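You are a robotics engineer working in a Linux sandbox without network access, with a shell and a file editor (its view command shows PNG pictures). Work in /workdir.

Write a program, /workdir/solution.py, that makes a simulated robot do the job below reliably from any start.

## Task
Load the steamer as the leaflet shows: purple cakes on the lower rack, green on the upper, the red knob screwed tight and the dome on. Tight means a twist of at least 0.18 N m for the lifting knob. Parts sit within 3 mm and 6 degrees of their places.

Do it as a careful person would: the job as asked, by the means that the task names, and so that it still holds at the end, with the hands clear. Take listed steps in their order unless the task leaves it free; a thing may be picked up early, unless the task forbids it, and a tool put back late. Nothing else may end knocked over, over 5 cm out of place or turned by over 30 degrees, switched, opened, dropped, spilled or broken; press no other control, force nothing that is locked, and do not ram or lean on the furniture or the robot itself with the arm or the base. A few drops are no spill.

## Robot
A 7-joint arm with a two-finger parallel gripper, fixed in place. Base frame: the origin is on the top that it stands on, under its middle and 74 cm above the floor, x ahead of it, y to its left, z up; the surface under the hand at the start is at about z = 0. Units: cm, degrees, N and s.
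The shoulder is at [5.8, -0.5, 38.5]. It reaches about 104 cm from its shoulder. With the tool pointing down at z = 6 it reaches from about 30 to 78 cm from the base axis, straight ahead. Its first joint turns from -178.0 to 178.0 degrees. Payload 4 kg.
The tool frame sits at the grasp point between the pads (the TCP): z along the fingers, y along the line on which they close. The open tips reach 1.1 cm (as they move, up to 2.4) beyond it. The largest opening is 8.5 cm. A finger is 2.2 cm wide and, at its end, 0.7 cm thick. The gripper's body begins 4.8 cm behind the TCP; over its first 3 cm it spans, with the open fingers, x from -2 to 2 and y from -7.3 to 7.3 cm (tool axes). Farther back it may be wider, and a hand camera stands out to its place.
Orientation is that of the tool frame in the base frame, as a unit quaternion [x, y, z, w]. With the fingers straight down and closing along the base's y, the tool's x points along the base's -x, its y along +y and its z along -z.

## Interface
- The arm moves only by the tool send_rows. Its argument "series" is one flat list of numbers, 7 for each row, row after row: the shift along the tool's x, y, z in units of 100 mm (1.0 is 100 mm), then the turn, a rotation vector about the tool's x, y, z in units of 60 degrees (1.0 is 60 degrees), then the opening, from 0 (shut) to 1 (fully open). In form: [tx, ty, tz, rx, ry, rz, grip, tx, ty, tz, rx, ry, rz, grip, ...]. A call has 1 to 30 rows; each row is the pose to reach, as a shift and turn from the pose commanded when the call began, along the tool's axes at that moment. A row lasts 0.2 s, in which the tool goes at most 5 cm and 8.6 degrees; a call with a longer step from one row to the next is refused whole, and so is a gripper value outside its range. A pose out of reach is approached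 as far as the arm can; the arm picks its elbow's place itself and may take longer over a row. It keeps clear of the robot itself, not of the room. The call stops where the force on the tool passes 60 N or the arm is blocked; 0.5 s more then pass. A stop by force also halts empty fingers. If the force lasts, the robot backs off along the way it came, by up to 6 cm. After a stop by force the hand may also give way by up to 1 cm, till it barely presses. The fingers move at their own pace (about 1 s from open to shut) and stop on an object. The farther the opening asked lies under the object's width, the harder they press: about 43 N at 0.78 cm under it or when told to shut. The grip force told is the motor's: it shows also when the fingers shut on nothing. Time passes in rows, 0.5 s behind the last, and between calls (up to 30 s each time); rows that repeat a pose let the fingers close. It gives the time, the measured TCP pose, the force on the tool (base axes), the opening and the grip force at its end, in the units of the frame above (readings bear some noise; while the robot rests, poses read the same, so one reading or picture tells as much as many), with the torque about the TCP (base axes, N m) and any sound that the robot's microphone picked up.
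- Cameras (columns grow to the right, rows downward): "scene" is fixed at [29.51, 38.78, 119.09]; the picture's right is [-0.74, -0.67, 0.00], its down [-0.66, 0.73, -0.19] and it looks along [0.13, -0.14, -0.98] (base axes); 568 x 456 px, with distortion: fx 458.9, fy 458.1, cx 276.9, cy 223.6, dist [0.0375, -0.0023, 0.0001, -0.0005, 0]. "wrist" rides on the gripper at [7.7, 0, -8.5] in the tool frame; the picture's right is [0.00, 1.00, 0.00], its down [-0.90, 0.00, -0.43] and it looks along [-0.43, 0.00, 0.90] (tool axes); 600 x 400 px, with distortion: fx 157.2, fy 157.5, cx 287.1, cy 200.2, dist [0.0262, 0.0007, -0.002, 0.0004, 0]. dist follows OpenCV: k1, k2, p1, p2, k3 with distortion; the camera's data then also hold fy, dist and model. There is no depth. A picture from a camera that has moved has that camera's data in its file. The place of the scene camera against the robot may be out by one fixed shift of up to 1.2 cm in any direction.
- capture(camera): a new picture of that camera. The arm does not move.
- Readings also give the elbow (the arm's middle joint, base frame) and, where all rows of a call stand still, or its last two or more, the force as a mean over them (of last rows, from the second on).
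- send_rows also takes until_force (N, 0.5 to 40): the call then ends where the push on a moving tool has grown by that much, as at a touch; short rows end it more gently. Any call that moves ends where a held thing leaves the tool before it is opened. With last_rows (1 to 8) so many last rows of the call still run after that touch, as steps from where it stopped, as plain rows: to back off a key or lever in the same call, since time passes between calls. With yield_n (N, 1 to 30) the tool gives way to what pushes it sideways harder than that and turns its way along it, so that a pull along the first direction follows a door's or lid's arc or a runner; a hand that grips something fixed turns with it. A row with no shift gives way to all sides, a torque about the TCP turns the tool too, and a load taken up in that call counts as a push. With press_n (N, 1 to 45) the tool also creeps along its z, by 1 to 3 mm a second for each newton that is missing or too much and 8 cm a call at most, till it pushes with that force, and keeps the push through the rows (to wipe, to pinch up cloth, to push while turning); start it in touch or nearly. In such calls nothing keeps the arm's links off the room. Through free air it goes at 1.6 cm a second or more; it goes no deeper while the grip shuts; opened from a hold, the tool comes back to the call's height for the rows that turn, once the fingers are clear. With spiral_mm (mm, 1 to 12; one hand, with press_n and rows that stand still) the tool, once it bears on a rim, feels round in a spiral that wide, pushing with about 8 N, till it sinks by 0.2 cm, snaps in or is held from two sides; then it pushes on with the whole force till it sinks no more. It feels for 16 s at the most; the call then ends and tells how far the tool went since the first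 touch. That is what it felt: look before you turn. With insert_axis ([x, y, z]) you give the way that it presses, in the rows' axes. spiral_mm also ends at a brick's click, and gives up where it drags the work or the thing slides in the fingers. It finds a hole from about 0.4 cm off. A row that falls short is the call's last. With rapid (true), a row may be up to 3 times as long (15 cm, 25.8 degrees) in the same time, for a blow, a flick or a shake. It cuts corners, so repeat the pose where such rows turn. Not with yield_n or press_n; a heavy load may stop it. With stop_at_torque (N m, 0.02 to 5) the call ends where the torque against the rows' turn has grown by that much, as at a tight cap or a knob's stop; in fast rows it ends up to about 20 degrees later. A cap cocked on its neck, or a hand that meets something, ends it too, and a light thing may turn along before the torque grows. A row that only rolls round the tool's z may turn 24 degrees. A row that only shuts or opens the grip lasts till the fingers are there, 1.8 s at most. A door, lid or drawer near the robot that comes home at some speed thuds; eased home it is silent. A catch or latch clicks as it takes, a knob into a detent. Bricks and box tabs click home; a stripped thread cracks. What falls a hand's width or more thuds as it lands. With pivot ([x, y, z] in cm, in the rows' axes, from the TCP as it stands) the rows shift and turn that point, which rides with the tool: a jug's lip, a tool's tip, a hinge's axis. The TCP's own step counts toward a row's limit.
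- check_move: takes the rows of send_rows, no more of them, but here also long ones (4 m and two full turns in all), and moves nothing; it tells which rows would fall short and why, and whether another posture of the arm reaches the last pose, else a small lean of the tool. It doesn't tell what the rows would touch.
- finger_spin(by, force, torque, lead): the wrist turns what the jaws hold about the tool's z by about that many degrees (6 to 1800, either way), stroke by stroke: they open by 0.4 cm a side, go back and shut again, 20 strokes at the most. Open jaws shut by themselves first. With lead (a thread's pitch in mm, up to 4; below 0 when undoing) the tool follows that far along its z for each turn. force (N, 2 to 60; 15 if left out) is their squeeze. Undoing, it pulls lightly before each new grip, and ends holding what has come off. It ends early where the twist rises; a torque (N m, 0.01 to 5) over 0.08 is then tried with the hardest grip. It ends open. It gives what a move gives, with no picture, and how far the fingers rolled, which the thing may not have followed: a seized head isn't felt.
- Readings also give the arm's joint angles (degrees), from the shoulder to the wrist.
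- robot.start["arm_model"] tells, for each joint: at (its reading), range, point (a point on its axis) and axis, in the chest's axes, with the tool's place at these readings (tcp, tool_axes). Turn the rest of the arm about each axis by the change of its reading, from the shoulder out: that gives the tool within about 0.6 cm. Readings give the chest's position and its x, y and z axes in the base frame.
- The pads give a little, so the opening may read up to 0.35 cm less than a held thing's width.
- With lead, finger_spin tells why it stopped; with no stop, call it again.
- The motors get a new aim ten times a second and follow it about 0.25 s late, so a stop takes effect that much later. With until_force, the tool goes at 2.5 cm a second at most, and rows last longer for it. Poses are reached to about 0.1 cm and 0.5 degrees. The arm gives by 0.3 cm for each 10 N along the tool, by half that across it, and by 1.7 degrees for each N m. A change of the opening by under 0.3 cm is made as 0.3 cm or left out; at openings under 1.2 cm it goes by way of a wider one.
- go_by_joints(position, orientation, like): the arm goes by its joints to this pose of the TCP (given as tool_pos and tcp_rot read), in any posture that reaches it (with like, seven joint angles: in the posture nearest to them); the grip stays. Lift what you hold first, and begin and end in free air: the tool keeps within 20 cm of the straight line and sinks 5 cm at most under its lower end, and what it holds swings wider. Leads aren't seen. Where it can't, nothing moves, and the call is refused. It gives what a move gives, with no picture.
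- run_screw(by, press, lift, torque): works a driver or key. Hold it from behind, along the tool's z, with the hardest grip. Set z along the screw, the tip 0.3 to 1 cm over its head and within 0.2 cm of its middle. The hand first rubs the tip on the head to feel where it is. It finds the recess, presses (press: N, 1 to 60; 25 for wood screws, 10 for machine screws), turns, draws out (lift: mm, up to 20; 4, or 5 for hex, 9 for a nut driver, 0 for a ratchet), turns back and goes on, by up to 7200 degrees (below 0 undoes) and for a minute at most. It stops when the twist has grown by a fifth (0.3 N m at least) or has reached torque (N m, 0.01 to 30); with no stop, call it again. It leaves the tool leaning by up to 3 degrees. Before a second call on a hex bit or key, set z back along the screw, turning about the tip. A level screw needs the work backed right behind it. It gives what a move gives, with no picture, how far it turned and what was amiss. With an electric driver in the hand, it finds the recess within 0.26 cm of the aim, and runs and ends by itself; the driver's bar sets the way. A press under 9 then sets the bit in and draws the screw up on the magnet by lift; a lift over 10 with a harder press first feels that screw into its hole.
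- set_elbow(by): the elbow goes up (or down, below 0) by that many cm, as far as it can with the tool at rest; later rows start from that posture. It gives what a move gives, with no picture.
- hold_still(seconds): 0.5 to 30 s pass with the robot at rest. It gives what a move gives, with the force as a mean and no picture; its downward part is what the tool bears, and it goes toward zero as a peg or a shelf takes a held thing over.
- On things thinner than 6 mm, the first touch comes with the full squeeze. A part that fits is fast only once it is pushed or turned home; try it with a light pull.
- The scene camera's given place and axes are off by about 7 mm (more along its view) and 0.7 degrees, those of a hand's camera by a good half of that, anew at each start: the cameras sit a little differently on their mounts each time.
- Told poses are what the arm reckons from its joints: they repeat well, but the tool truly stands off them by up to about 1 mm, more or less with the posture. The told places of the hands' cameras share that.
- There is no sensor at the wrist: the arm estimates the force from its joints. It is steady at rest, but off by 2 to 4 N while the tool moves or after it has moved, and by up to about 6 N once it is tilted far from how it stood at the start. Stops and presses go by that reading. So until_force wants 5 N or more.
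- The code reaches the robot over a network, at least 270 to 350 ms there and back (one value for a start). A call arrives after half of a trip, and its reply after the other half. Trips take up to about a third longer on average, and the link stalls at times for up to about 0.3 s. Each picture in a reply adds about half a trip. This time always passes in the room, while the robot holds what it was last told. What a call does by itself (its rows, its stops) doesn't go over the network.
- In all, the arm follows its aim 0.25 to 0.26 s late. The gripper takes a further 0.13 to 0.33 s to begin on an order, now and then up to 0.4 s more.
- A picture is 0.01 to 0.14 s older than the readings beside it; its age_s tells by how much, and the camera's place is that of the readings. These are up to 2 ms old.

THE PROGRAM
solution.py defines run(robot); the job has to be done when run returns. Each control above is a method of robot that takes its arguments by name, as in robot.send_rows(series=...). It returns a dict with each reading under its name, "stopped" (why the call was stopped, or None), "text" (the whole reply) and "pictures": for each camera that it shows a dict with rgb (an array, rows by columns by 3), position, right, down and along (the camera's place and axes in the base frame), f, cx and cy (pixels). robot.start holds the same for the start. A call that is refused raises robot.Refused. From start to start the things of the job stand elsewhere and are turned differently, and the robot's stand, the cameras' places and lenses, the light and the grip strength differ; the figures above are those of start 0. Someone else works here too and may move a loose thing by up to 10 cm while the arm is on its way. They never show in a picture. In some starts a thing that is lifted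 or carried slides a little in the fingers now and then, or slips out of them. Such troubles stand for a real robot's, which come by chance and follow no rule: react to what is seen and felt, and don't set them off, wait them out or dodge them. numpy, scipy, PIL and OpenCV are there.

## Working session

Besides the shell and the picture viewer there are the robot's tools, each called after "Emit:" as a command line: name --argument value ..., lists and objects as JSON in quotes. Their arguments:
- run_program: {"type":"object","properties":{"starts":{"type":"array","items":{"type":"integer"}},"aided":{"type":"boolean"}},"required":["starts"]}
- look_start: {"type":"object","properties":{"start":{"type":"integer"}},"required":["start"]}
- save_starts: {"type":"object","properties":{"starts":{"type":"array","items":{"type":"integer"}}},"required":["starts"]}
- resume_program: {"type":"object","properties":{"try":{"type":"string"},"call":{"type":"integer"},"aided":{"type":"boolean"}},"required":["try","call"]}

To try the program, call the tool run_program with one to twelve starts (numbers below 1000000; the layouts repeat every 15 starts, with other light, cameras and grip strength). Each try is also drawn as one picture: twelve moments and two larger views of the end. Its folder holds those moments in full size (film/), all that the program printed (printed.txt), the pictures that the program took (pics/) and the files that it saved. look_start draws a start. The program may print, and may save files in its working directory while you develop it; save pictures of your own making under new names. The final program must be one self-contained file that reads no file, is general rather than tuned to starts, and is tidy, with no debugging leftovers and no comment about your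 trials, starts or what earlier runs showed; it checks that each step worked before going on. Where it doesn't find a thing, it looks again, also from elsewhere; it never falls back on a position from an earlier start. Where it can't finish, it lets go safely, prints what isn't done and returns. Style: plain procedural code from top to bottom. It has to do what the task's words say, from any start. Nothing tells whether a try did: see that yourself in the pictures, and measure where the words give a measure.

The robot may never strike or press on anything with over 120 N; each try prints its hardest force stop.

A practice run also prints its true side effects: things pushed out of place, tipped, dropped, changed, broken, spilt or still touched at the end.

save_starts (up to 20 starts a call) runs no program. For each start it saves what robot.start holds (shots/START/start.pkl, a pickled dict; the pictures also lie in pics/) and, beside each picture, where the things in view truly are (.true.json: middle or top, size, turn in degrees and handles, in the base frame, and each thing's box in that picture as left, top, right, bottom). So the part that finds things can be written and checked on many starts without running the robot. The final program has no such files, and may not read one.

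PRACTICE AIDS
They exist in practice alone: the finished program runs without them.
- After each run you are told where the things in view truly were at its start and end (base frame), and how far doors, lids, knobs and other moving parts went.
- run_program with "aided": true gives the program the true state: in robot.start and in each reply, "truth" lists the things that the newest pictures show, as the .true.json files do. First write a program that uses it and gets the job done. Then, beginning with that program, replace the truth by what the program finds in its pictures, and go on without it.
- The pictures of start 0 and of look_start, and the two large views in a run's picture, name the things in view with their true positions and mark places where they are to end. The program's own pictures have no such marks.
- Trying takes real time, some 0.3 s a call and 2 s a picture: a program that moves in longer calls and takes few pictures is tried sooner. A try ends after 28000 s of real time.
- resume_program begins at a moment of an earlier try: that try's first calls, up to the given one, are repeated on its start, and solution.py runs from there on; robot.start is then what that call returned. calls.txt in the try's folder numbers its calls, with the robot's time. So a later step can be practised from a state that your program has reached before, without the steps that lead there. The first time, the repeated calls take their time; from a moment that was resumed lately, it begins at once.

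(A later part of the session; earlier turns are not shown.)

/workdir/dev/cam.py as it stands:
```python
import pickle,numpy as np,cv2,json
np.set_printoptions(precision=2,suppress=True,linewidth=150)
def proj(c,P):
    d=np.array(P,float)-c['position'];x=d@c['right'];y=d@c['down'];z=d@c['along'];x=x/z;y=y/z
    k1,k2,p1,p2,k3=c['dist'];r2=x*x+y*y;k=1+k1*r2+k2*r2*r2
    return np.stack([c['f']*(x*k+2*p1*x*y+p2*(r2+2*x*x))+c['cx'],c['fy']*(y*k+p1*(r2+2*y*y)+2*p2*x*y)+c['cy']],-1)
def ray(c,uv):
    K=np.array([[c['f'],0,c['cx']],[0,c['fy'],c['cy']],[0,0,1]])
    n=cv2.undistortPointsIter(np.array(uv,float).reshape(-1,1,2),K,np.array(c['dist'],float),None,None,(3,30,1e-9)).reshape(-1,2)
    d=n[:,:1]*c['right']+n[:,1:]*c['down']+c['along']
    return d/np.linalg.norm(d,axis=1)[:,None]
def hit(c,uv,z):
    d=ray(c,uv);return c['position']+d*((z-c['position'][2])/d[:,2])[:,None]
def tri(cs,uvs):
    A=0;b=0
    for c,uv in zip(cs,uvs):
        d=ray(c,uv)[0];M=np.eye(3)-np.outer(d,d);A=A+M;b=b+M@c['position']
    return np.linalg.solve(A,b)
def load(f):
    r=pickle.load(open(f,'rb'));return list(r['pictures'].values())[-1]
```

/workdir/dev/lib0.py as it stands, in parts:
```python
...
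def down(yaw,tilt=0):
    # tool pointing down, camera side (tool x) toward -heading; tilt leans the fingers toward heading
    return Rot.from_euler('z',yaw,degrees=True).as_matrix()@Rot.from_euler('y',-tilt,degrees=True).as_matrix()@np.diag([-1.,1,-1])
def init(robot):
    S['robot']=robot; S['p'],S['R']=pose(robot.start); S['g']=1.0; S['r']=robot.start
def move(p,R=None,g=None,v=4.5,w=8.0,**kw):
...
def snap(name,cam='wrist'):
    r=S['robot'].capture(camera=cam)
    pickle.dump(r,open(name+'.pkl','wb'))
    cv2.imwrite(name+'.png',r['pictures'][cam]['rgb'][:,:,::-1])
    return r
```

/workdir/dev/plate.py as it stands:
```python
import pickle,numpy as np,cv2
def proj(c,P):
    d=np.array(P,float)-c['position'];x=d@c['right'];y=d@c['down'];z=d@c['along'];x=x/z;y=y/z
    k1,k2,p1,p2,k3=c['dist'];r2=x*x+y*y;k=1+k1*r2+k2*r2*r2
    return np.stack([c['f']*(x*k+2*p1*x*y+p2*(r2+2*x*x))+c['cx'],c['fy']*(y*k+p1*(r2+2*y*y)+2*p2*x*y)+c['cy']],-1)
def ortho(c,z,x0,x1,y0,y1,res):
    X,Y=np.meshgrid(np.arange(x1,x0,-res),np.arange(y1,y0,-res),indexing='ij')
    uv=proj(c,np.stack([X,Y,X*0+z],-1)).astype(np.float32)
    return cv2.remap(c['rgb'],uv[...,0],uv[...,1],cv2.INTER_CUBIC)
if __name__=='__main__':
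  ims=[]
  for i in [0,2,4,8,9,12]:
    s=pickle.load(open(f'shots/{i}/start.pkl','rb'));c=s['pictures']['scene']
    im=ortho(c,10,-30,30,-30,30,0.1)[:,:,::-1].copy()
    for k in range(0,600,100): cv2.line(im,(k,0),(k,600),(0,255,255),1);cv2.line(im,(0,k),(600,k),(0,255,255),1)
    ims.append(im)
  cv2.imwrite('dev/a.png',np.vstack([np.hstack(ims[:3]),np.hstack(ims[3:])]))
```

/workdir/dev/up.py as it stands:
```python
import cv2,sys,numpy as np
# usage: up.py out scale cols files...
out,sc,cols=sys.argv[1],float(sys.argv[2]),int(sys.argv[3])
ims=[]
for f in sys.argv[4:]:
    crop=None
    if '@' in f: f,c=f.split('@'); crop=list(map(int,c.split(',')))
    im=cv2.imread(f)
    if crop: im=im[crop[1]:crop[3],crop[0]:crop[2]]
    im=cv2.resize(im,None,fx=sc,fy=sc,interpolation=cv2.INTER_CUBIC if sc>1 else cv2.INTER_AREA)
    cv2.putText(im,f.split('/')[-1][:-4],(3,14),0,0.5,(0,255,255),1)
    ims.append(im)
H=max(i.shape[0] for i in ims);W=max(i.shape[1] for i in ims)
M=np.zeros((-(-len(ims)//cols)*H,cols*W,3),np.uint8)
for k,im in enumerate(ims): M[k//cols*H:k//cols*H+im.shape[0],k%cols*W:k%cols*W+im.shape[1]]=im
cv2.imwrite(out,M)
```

```bash
cd /workdir; cat dev/lib0.py > solution.py; cat >> solution.py <<'E'
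def run(robot):
    init(robot)
    o=np.array([57.06,-13.99,0.5]);u=np.array([.707,.707,0]);v=np.array([.357,-.357,.863]);n=np.array([-.61,.61,.505])
    R=down(-45,35)
    move([58,0,32],R)
    k=0
    for a,b in [(5.5,21),(16,21),(26,21),(36,21),(36,13),(26,13),(16,13),(5.5,13)]:
        P=o+u*a+v*b
        cam=P+n*15.5
        p=cam-R@np.array([7.7,0,-8.5])
        print(p,(p-o)@n)
        r=move(p,R,g=1); snap('leaf%d'%k);k+=1
        if r['stopped']: print(r['text']); return
    move([58,0,32],R)
    move([50,25,25],down(40,0))
    # side views
    R=down(60,45);h=np.array([.5,.866,0])
    move(np.array([38.4,37.6,16])+1*h,R)
    r=move(np.array([38.4,37.6,6.3])+3*h,R); snap('cupside'); print(r['text'])
    move(np.array([38.4,37.6,20])+1*h,R)
    R=down(30,45);h=np.array([.866,.5,0])
    move(np.array([39.5,17.8,20])+3*h,R)
    r=move(np.array([39.5,17.8,6.5])+3*h,R); snap('knobside'); print(r['text'])
    move(np.array([39.5,17.8,20])+3*h,R)
    move(np.array([60.5,30.6,20])+3*h,R)
    r=move(np.array([60.5,30.6,6.5])+3*h,R); snap('rackside'); print(r['text'])
    move(np.array([60.5,30.6,24])+3*h,R)
    R=down(0,45);h=np.array([1.,0,0])
    move(np.array([52.3,7.1,24])+3*h,R)
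    r=move(np.array([52.3,7.1,16.5])+4*h,R); snap('rodside'); print(r['text'])
    r=move(np.array([52.3,7.1,11])-3*h,R); snap('rodside2'); print(r['text'])
    r=move(np.array([52.3,7.1,8])-14*h,R); snap('panside'); print(r['text'])
    r=move(np.array([52.3,7.1,26])-8*h,R)
    R=down(-60,45);h=np.array([.5,-.866,0])
    move(np.array([44.5,-20.6,26])-4*h,R)
    r=move(np.array([44.5,-20.6,19])+1*h,R); snap('domeside'); print(r['text'])
    r=move(np.array([44.5,-20.6,19])-14*h,R);
    r=move(np.array([44.5,-20.6,12])-14*h,R); snap('domeside2'); print(r['text'])
    r=move(np.array([44.5,-20.6,26])-14*h,R);
    robot.capture(camera='scene')
E
```

```text
(no output)
```

Emit:
run_program --starts '[0]'

```text
start 0: the program ran to its end; ended at 67 s after 47 calls; force stops 0; side effects: none; picture: runs/004_start0/film.png
truly, at the start (base frame, cm): spacer tube middle [44.9, 20.1, 1.6], turned 22.0 degrees; steaming rack middle [60.5, 30.6, 1.2], turned -132.0 degrees; purple cake cup middle [35.0, 24.5, 1.9], turned 173.0 degrees; purple cake cup middle [30.2, 9.6, 1.9], turned -36.0 degrees; purple cake cup middle [82.8, 41.2, 1.9], turned 161.0 degrees; purple cake cup middle [33.2, 0.7, 1.9], turned 55.0 degrees; purple cake cup middle [24.3, -24.3, 1.9], turned 102.0 degrees; spacer tube middle [64.9, 0.6, 1.6], turned 74.0 degrees; steaming rack middle [74.5, 18.3, 1.2], turned -135.0 degrees; green cake cup middle [38.4, 37.6, 1.9], turned 73.0 degrees; green cake cup middle [97.1, 18.4, 1.9], turned 28.0 degrees; green cake cup middle [20.6, 4.3, 1.9], turned -157.0 degrees; green cake cup middle [28.6, -11.7, 1.9], turned -52.0 degrees; green cake cup middle [86.7, 27.6, 1.9], turned 59.0 degrees; glass dome middle [44.5, -20.6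, 7.6], turned -130.0 degrees; lifting knob middle [39.5, 17.8, 1.2], turned -143.0 degrees
truly, at the end (base frame, cm): spacer tube middle [44.9, 20.1, 1.6], turned 22.0 degrees; steaming rack middle [60.5, 30.6, 1.2], turned -132.0 degrees; purple cake cup middle [35.0, 24.5, 1.9], turned 173.0 degrees; purple cake cup middle [30.2, 9.6, 1.9], turned -36.0 degrees; purple cake cup middle [82.8, 41.2, 1.9], turned 161.0 degrees; purple cake cup middle [24.3, -24.3, 1.9], turned 102.0 degrees; spacer tube middle [64.9, 0.6, 1.6], turned 74.0 degrees; steaming rack middle [74.5, 18.3, 1.2], turned -135.0 degrees; green cake cup middle [38.4, 37.6, 1.9], turned 73.0 degrees; green cake cup middle [97.1, 18.4, 1.9], turned 28.0 degrees; green cake cup middle [20.6, 4.3, 1.9], turned -157.0 degrees; green cake cup middle [28.6, -11.7, 1.9], turned -52.0 degrees; green cake cup middle [86.7, 27.6, 1.9], turned 59.0 degrees; glass dome middle [44.5, -20.6, 7.6], turned -130.0 degrees; lifting knob middle [39.5, 17.8, 1.2], turned -143.0 degrees; steamer pan middle [52.3, 7.1, 6.7], turned -135.0 degrees
oint angles: [1.8, 96.8, -77.3, 96.9, 142.0, 57.9, 106.7]
elbow: [47.9, 0.31, 34.09]
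joints allow a turn about the tool's z of: [310.0, -160.0]
chest position: [-0.01, 0.01, 38.48]
chest axes: [[1.0, 0.0, 0.0], [0.0, 1.0, 0.0], [0.0, 0.0, 1.0]]
clock: 48.7
tool_pos: [57.44, 20.1, 16.53]
tcp_rot: [-0.116, 0.917, 0.046, 0.379]
contact_force: [1.1, 0.0, 0.6]
torque: [-0.01, 0.1, -0.15]
finger_gap: 8.53
grip_force: 0.0
joint angles: [-19.5, 83.1, -80.7, 126.3, 135.2, 83.3, 80.7]
elbow: [45.0, -14.92, 44.11]
joints allow a turn about the tool's z of: [290.0, -180.0]
chest position: [-0.01, 0.01, 38.48]
chest axes: [[1.0, 0.0, 0.0], [0.0, 1.0, 0.0], [0.0, 0.0, 1.0]]
clock: 50.4
tool_pos: [50.64, 18.37, 11.08]
tcp_rot: [-0.117, 0.916, 0.047, 0.381]
contact_force: [2.1, -0.6, 0.4]
torque: [0.1, 0.13, -0.09]
finger_gap: 8.53
grip_force: 0.0
joint angles: [-17.0, 91.0, -72.3, 138.0, 146.5, 94.7, 69.6]
elbow: [46.01, -13.19, 38.3]
joints allow a turn about the tool's z of: [280.0, -190.0]
chest position: [-0.01, 0.01, 38.48]
chest axes: [[1.0, 0.0, 0.0], [0.0, 1.0, 0.0], [0.0, 0.0, 1.0]]
clock: 52.2
tool_pos: [46.25, 17.27, 9.83]
tcp_rot: [-0.117, 0.917, 0.046, 0.379]
contact_force: [1.6, 1.1, 1.0]
torque: [0.09, 0.24, -0.29]
finger_gap: 8.53
grip_force: 0.0
joint angles: [-14.1, 96.8, -70.4, 145.1, 150.0, 105.8, 65.4]
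elbow: [46.39, -11.09, 34.1]
out of reach, approached as far as the arm can: row 2 (row 2: joint 4 at its end (1 is at the shoulder); short by 2.9 cm and 0.0 degrees)
joints allow a turn about the tool's z of: [260.0, -130.0]
chest position: [-0.01, 0.01, 38.48]
chest axes: [[1.0, 0.0, 0.0], [0.0, 1.0, 0.0], [0.0, 0.0, 1.0]]
clock: 59.7
tool_pos: [59.82, -8.68, 20.78]
tcp_rot: [0.358, 0.852, -0.15, 0.351]
contact_force: [3.3, -0.3, 0.2]
torque: [0.02, 0.33, -0.3]
finger_gap: 8.53
grip_force: 0.1
joint angles: [-31.6, 66.8, -71.9, 115.5, 111.6, 92.3, 50.0]
elbow: [38.2, -21.01, 55.61]
joints allow a turn about the tool's z of: [230.0, -130.0]
chest position: [-0.01, 0.01, 38.48]
chest axes: [[1.0, 0.0, 0.0], [0.0, 1.0, 0.0], [0.0, 0.0, 1.0]]
clock: 63.8
tool_pos: [49.31, 2.02, 13.79]
tcp_rot: [0.357, 0.852, -0.15, 0.352]
contact_force: [2.7, -0.2, 1.1]
torque: [0.0, 0.45, -0.36]
finger_gap: 8.53
grip_force: 0.0
joint angles: [-7.6, 70.4, -60.6, 127.2, 104.7, 98.2, 16.5]
elbow: [45.0, -6.1, 53.1]
joints allow a turn about the tool's z of: [190.0, -160.0]
chest position: [-0.01, 0.01, 38.48]
chest axes: [[1.0, 0.0, 0.0], [0.0, 1.0, 0.0], [0.0, 0.0, 1.0]]
```

```bash
cd /workdir; R=runs/004_start0; grep -n "out of reach" $R/printed.txt; head -12 $R/printed.txt; cat > dev/leaf.py <<'E'
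import sys;sys.path.insert(0,'dev')
from cam import *
o=np.array([57.06,-13.99,0.5]);u=np.array([.707,.707,0]);v=np.array([.357,-.357,.863])
out=[]
for k,(a,b) in enumerate([(5.5,21),(16,21),(26,21),(36,21),(36,13),(26,13),(16,13),(5.5,13)]):
    c=load(f'runs/004_start0/leaf{k}.pkl')
    B,A=np.meshgrid(np.linspace(b+6,b-6,450),np.linspace(a+6,a-6,450),indexing='ij')
    uv=proj(c,o+A[...,None]*u+B[...,None]*v).astype(np.float32)
    out.append(cv2.remap(c['rgb'],uv[...,0],uv[...,1],cv2.INTER_CUBIC)[:,:,::-1])
cv2.imwrite('dev/a.png',np.vstack([np.hstack(out[3::-1]),np.hstack(out[4:])]))
E
python3 dev/leaf.py;  python3 dev/up.py dev/b.png 1 3 $R/cupside.png $R/knobside.png $R/rackside.png $R/rodside.png $R/rodside2.png $R/panside.png $R/domeside.png $R/domeside2.png $R/leaf2.png
```

```text
78:out of reach, approached as far as the arm can: row 2 (row 2: joint 4 at its end (1 is at the shoulder); short by 2.9 cm and 0.0 degrees)
[ 66.89798353 -16.05098353  23.90424618] 4.560774418075364
[74.32148353 -8.62748353 23.90424618] 4.560774418075371
[81.39148353 -1.55748353 23.90424618] 4.560774418075365
[88.46148353  5.51251647 23.90424618] 4.560774418075369
[85.60548353  8.36851647 17.00024618] 4.558574418075365
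[78.53548353  1.29851647 17.00024618] 4.558574418075359
[71.46548353 -5.77148353 17.00024618] 4.558574418075366
[ 64.04198353 -13.19498353  17.00024618] 4.5585744180753665
clock: 30.3
tool_pos: [39.92, 40.15, 6.29]
tcp_rot: [-0.462, 0.8, 0.192, 0.33]
contact_force: [0.5, -0.2, 0.1]
```

View /workdir/dev/a.png

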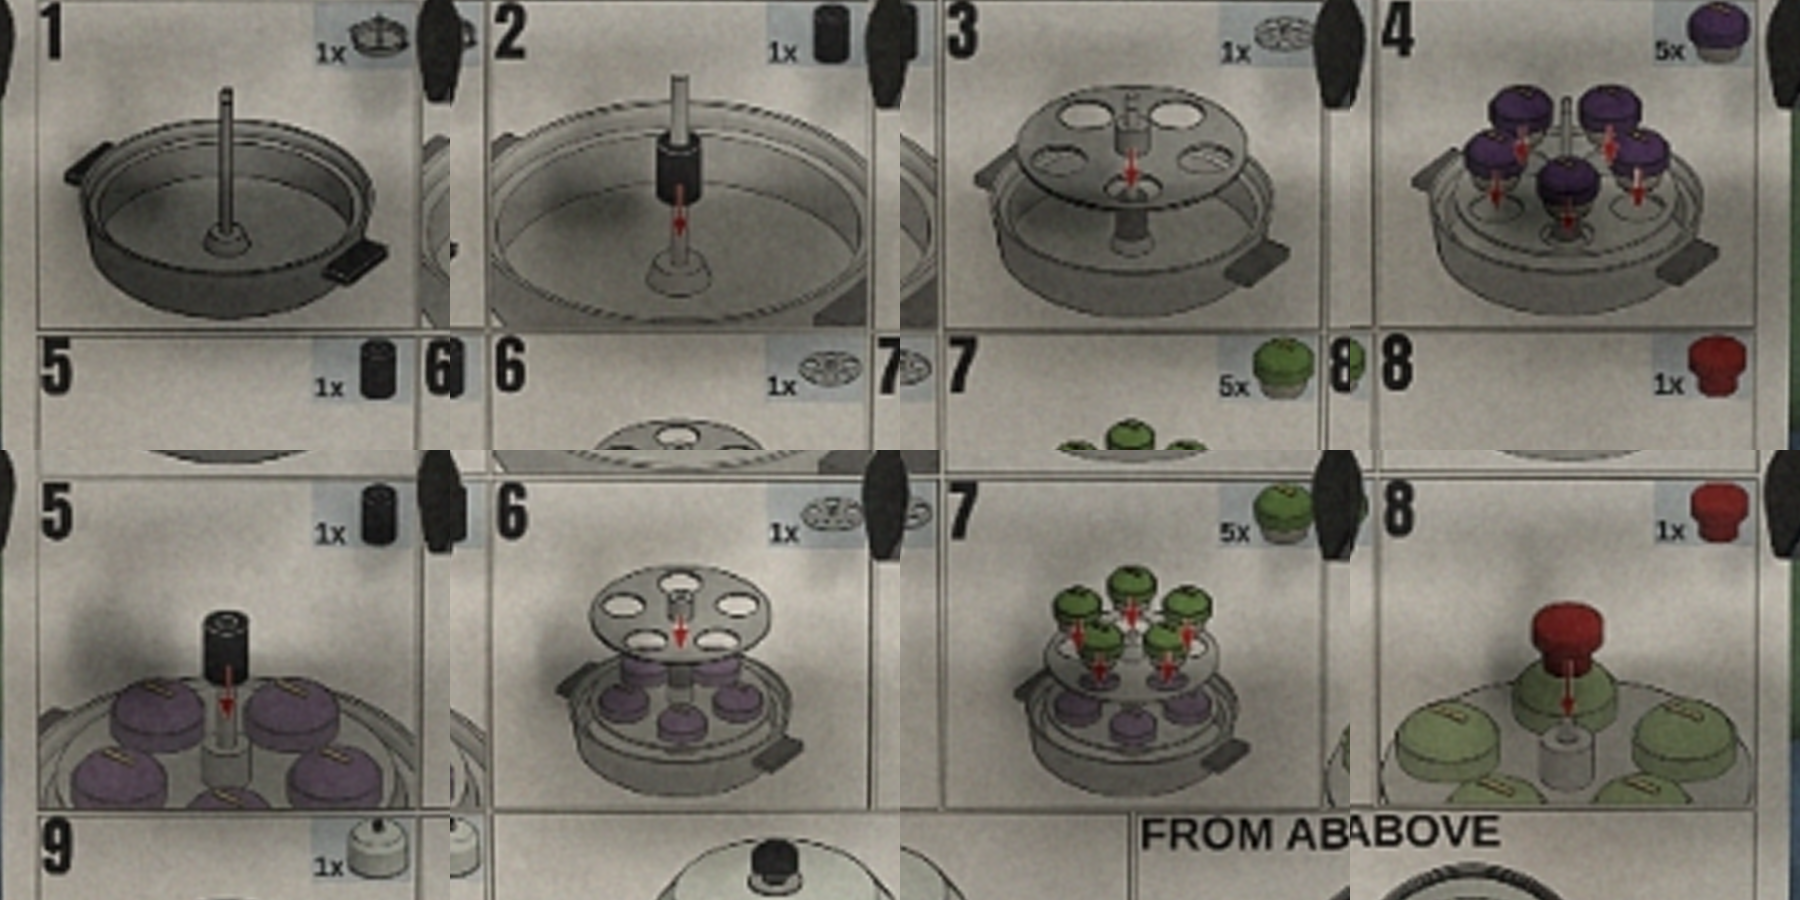

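View /workdir/dev/b.png

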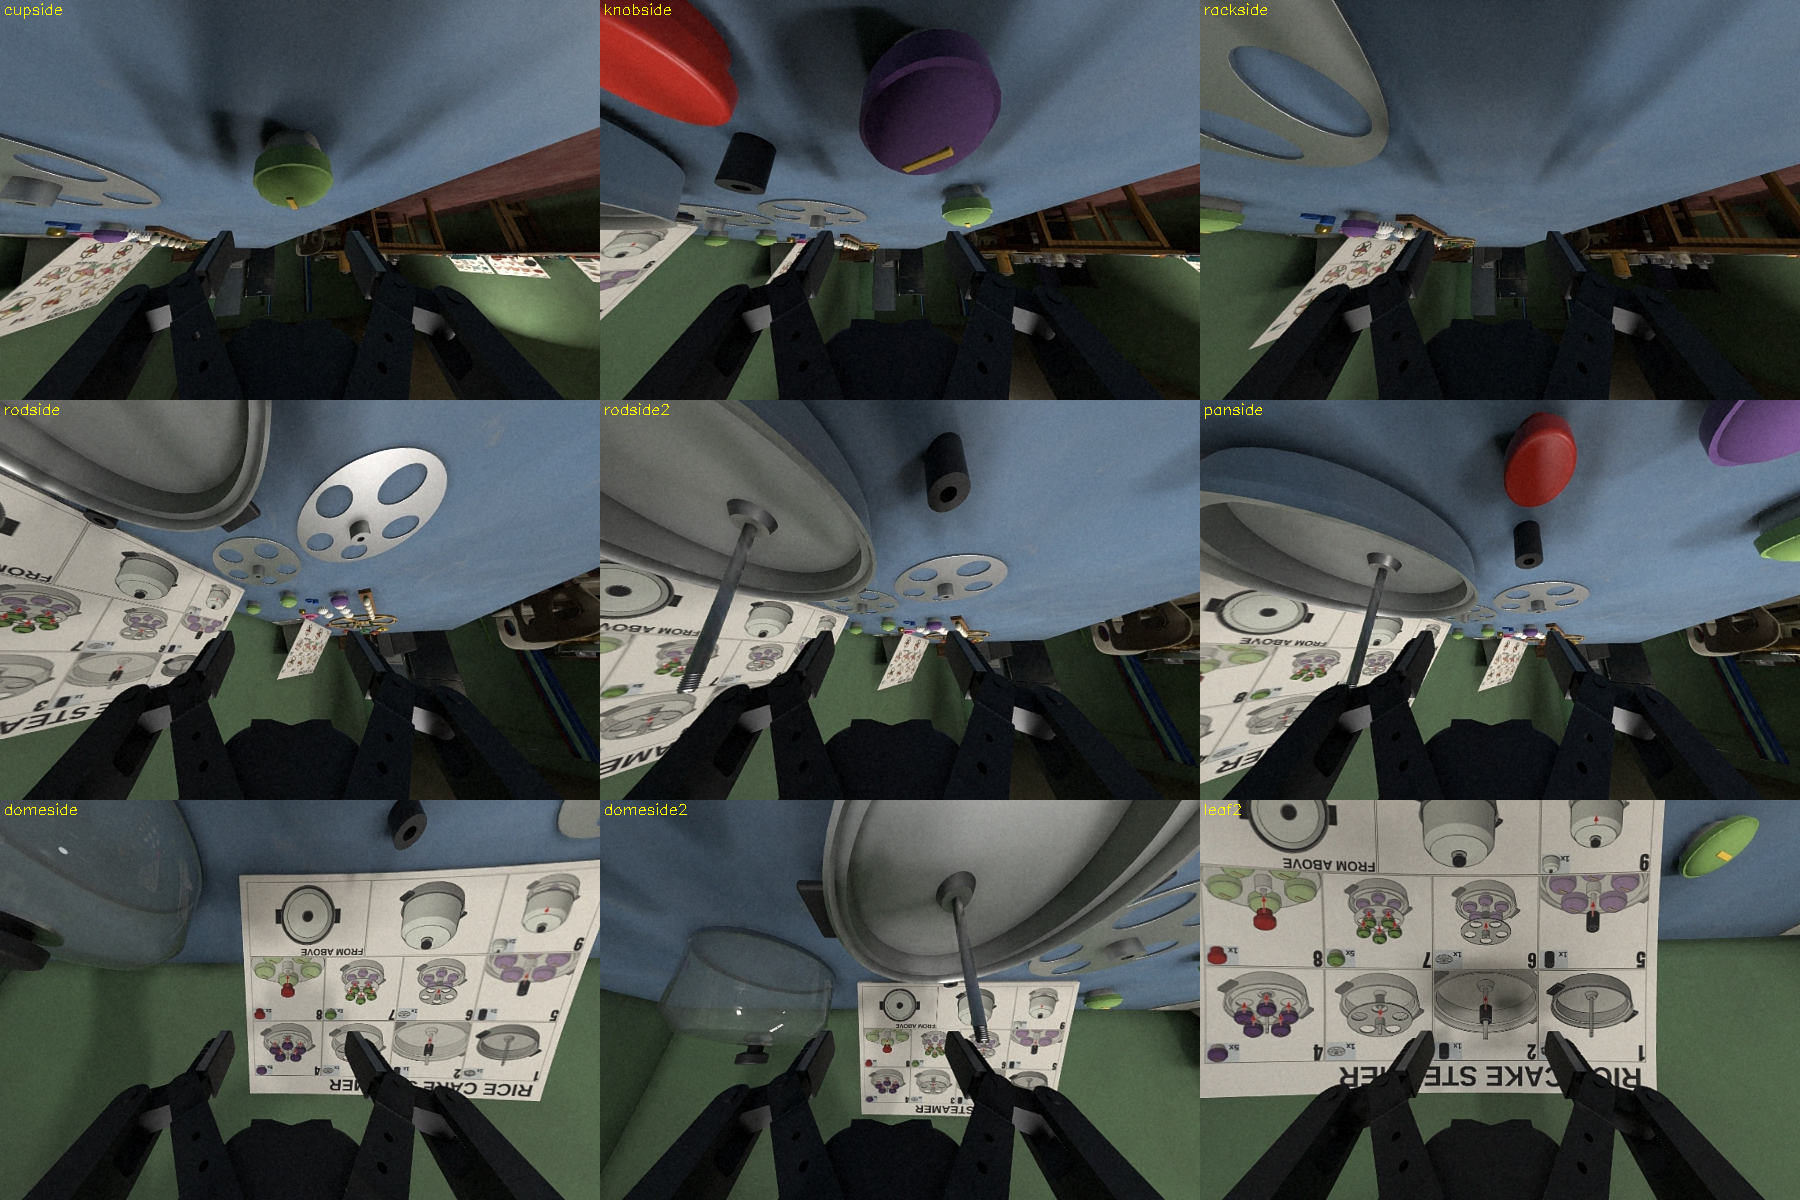

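```bash
cd /workdir; python3 -c "
import pickle,json,numpy as np
from scipy.spatial.transform import Rotation as Rot
np.set_printoptions(precision=3,suppress=True)
for i in range(15):
    s=pickle.load(open(f'shots/{i}/start.pkl','rb'));c=s['pictures']['wrist']
    R=Rot.from_quat(s['tcp_rot']).as_matrix()
    T=json.load(open(f'shots/{i}/pics/000_scene.true.json'))['things']
    print(i,R.T@(c['position']-s['tool_pos']),R.T@c['along'],R.T@c['right'],[(t['name'][:9],t['yaw']) for t in T if t['name'][:5] in('steam','glass')])
"; python3 dev/up.py dev/a.png 1 4 $(for i in 0 1 2 3 4 5 6 7 8 9 10 11; do cp shots/$i/pics/000_wrist.png /tmp/w$i.png; echo /tmp/w$i.png@60,0,510,400; done)
```

```text
0 [ 7.66  -0.023 -8.45 ] [-0.43   0.003  0.903] [ 0.003  1.    -0.002] [('steaming ', -132.0), ('steaming ', -135.0), ('glass dom', -130.0)]
1 [ 7.733 -0.033 -8.436] [-0.431 -0.     0.903] [0. 1. 0.] [('steaming ', 178.0), ('steaming ', 179.0), ('glass dom', 148.0)]
2 [ 7.67   0.055 -8.41 ] [-0.43  -0.001  0.903] [-0.002  1.     0.001] [('steaming ', -135.0), ('steaming ', -131.0), ('glass dom', -132.0)]
3 [ 7.66  -0.007 -8.47 ] [-0.431  0.002  0.902] [ 0.     1.    -0.001] [('steaming ', -135.0), ('steaming ', -138.0), ('glass dom', 134.0)]
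4 [ 7.67  0.   -8.4 ] [-0.431  0.001  0.902] [ 0.     1.    -0.001] [('steaming ', -135.0), ('steaming ', -137.0), ('glass dom', 127.0)]
5 [ 7.673 -0.025 -8.415] [-0.429  0.     0.903] [-0.001  1.    -0.001] [('steaming ', 107.0), ('steaming ', -132.0), ('glass dom', -1.0)]
6 [ 7.74 -0.02 -8.4 ] [-0.431 -0.002  0.902] [-0.002  1.     0.001] [('steaming ', 177.0), ('steaming ', 180.0), ('glass dom', -1.0), ('steamer p', 180.0)]
7 [ 7.67  0.02 -8.43] [-0.43   0.     0.903] [-0.  1. -0.] [('steaming ', -146.0), ('steaming ', -133.0), ('glass dom', -135.0), ('steamer p', -135.0)]
8 [ 7.68 -0.02 -8.41] [-0.43  -0.003  0.903] [-0.002  1.     0.002] [('steaming ', -2.0), ('steaming ', -90.0), ('glass dom', -90.0)]
9 [ 7.55   0.025 -8.16 ] [-0.43   0.     0.903] [0.001 1.    0.   ] [('steaming ', -135.0), ('steaming ', -137.0), ('glass dom', -52.0)]
10 [ 7.64   0.033 -8.42 ] [-0.429 -0.     0.903] [-0.002  1.    -0.   ] [('steaming ', 177.0), ('steaming ', 175.0), ('glass dom', -129.0)]
11 [ 7.653  0.02  -8.465] [-0.43   0.003  0.903] [ 0.001  1.    -0.002] [('steaming ', -135.0), ('steaming ', -135.0), ('glass dom', -132.0)]
12 [ 7.704 -0.015 -8.429] [-0.431 -0.001  0.902] [-0.001  1.     0.001] [('steaming ', -135.0), ('steaming ', -135.0), ('glass dom', -135.0)]
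13 [ 7.68   0.015 -8.42 ] [-0.428 -0.002  0.903] [-0.002  1.     0.002] [('steaming ', -44.0), ('steaming ', -135.0), ('glass dom', -179.0)]
14 [ 7.67 -0.05 -8.41] [-0.43   0.     0.903] [0.001 1.    0.   ] [('steaming ', -38.0), ('steaming ', -135.0), ('glass dom', -131.0)]
```

View /workdir/dev/a.png

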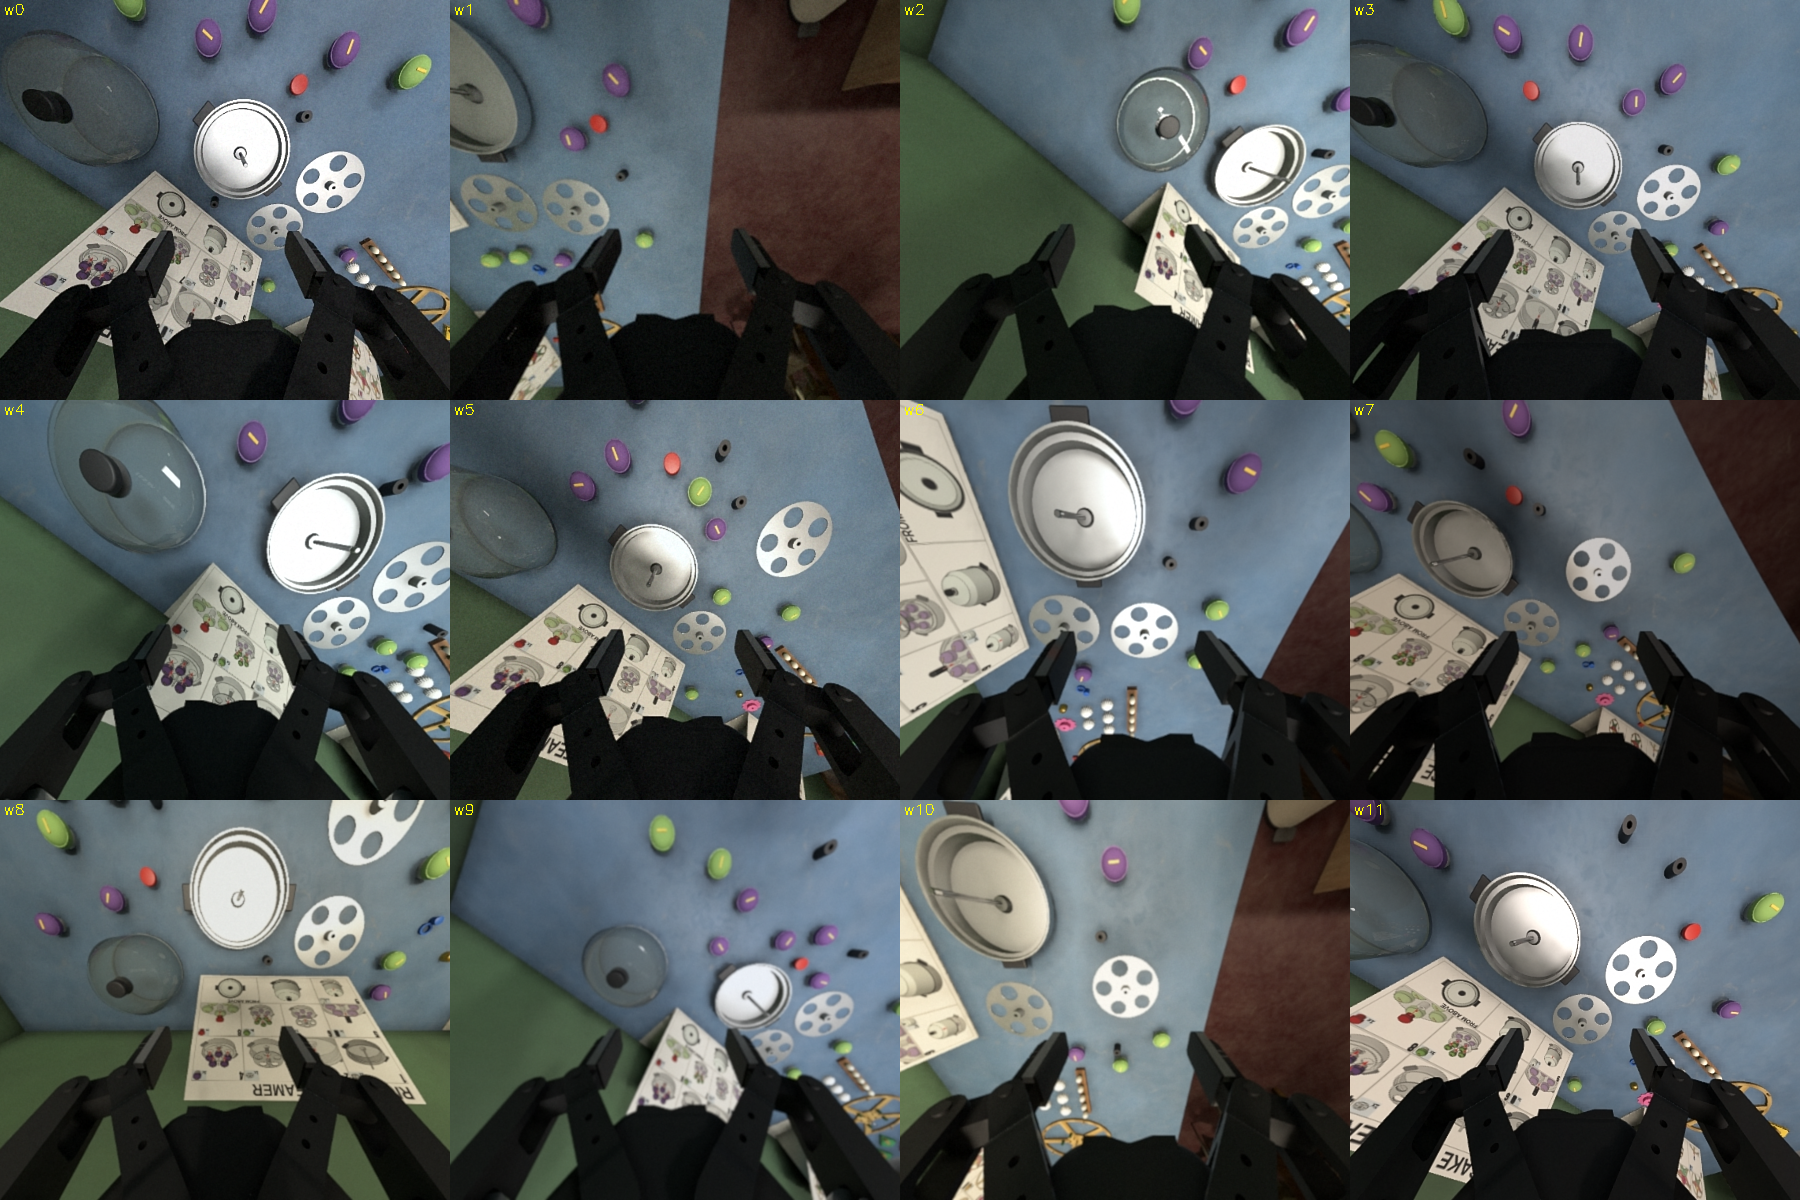

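```bash
cd /workdir; cat > dev/lay.py <<'E'
import sys;sys.path.insert(0,'dev')
from cam import *
from plate import ortho
ims=[]
for i in range(15):
    s=pickle.load(open(f'shots/{i}/start.pkl','rb'));c=s['pictures']['scene']
    res=0.33
    im=ortho(c,1,-15,115,-75,75,res)[:,:,::-1].copy()
    px=lambda x,y:(int((75-y)/res),int((115-x)/res))
    for r in (24,72,98): cv2.circle(im,px(6,0),int(r/res),(0,255,255),1)
    cv2.putText(im,str(i),(5,25),0,0.9,(0,255,255),2)
    ims.append(im)
ims.append(ims[0]*0)
cv2.imwrite('dev/a.png',np.vstack([np.hstack(ims[k:k+4]) for k in range(0,16,4)]))
E
python3 dev/lay.py
```

```text
(no output)
```

View /workdir/dev/a.png

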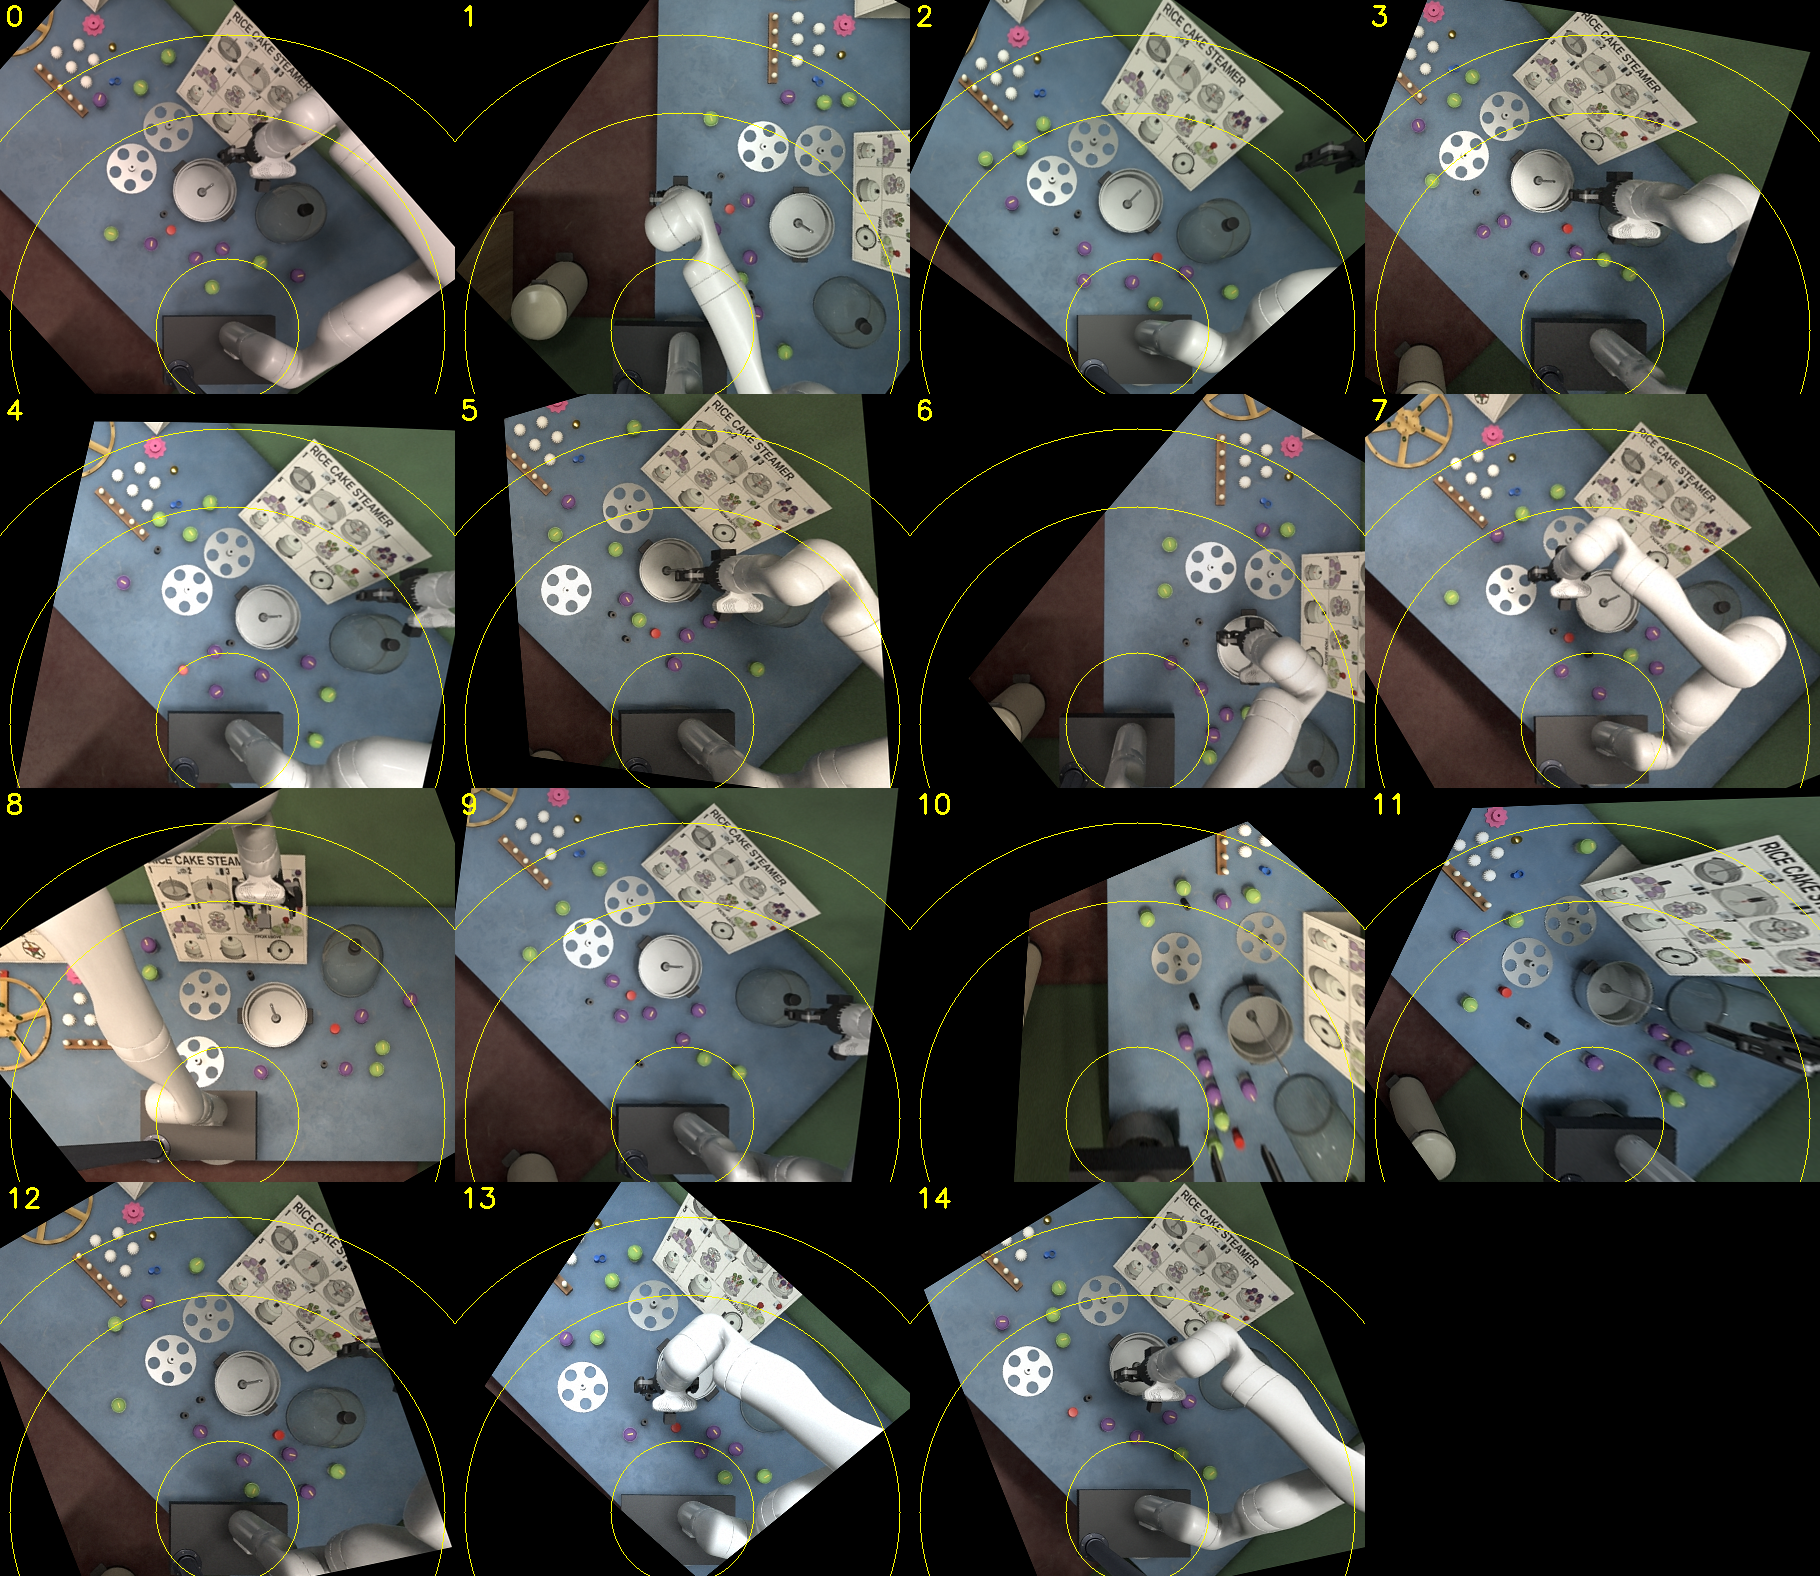

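```bash
cd /workdir; cat > dev/lib1.py <<'E'
import numpy as np, cv2, pickle, time
from scipy.spatial.transform import Rotation as Rot
np.set_printoptions(precision=2,suppress=True,linewidth=150)
S={}
def pose(r=None):
    r=r or S['r']
    return np.array(r['tool_pos'],float), Rot.from_quat(r['tcp_rot']).as_matrix()
def ori(face,lean=0):
    return Rot.from_euler('ZY',[face,-lean],degrees=True).as_matrix()@np.diag([1.,-1,-1])
def init(robot):
    S['robot']=robot; S['g']=1.0; S['r']=robot.start
def show(tag=''):
    r=S['r']; print(tag,'t',r['clock'],r['tool_pos'],r['joint angles'],'F',r['contact_force'],'T',r['torque'],'gap',r['finger_gap'],r['grip_force'],r['stopped'],[ (k,v) for k,v in r.items() if k not in ('stopped','text','clock','tool_pos','tcp_rot','contact_force','torque','finger_gap','grip_force','joint angles','elbow',"joints allow a turn about the tool's z of",'chest position','chest axes','truth','pictures','arm_model')])
def move(p,R=None,g=None,v=4.5,w=8.0,**kw):
    p=np.array(p,float); p0,R0=pose(); R=R0 if R is None else R; g=S['g'] if g is None else g
    while True:
        p0,R0=pose()
        d=R0.T@(p-p0); rv=Rot.from_matrix(R0.T@R).as_rotvec(degrees=True)
        n=max(1,int(np.ceil(max(np.linalg.norm(d)/v,np.linalg.norm(rv)/w))))
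        m=min(n,30); rows=[]
        for k in range(1,m+1): rows+=list(d*k/n/10)+list(rv*k/n/60)+[g]
        r=S['robot'].send_rows(series=[float(x) for x in rows],**kw)
        S['g']=g; S['r']=r
        if r['stopped'] or m==n or 'out of reach' in r['text']: break
    return r
def goto(p,R=None,**kw):
    move(p,R,**kw); 
    p1,R1=pose()
    if np.linalg.norm(p1-p)>0.05 and not S['r']['stopped']: move(p,R)
    return S['r']
def grip(g,n=1):
    S['g']=g; S['r']=S['robot'].send_rows(series=[0,0,0,0,0,0,float(g)]*n); return S['r']
def snap(name,cam='wrist'):
    r=S['robot'].capture(camera=cam)
    r['reading']={k:v for k,v in S['r'].items() if k!='pictures'}
    pickle.dump(r,open(name+'.pkl','wb'))
    cv2.imwrite(name+'.png',r['pictures'][cam]['rgb'][:,:,::-1])
    return r
E
cat dev/lib1.py > solution.py; cat >> solution.py <<'E'
def run(robot):
    init(robot); show()
    P=[70,-7,24]
    move(P,ori(180)); show()
    for k,f in enumerate([200,245,290,335,380,425,470]):
        goto(P,ori(f)); show(f); snap('hand%d'%k,'scene')
        if k==2:
            for g in (0.68,0.55,0.26,0): 
                grip(g); show(g); snap('hand_g%d'%(g*100),'scene'); snap('w_g%d'%(g*100))
            grip(1)
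    goto(P,ori(0))
    # calibration views of the rack at 60.3,-12.9
    c=np.array([60.3,-12.9,0]);k=0
    for f,lean,z in [(0,0,5),(0,0,14),(-120,0,14),(-120,0,5),(0,25,8),(120,0,5),(120,0,14),(60,-15,10),(0,0,28)]:
        R=ori(f,lean)
        if abs(f)>100: 
            move(c+[0,0,14],ori(f/2))
        goto(c+[0,0,z],R); show((f,lean,z)); snap('cal%d'%k);k+=1
        if abs(f)>100: move(c+[0,0,14],ori(f/2))
    # finger tip touches
    for g in (1,0.68,0.55,0.26,0):
        goto([52,-2,4],ori(0),g=g); grip(g)
        move([52,-2,0],v=0.2,until_force=6); show(('touch',g))
        move([52,-2,4])
E
```

```text
(no output)
```

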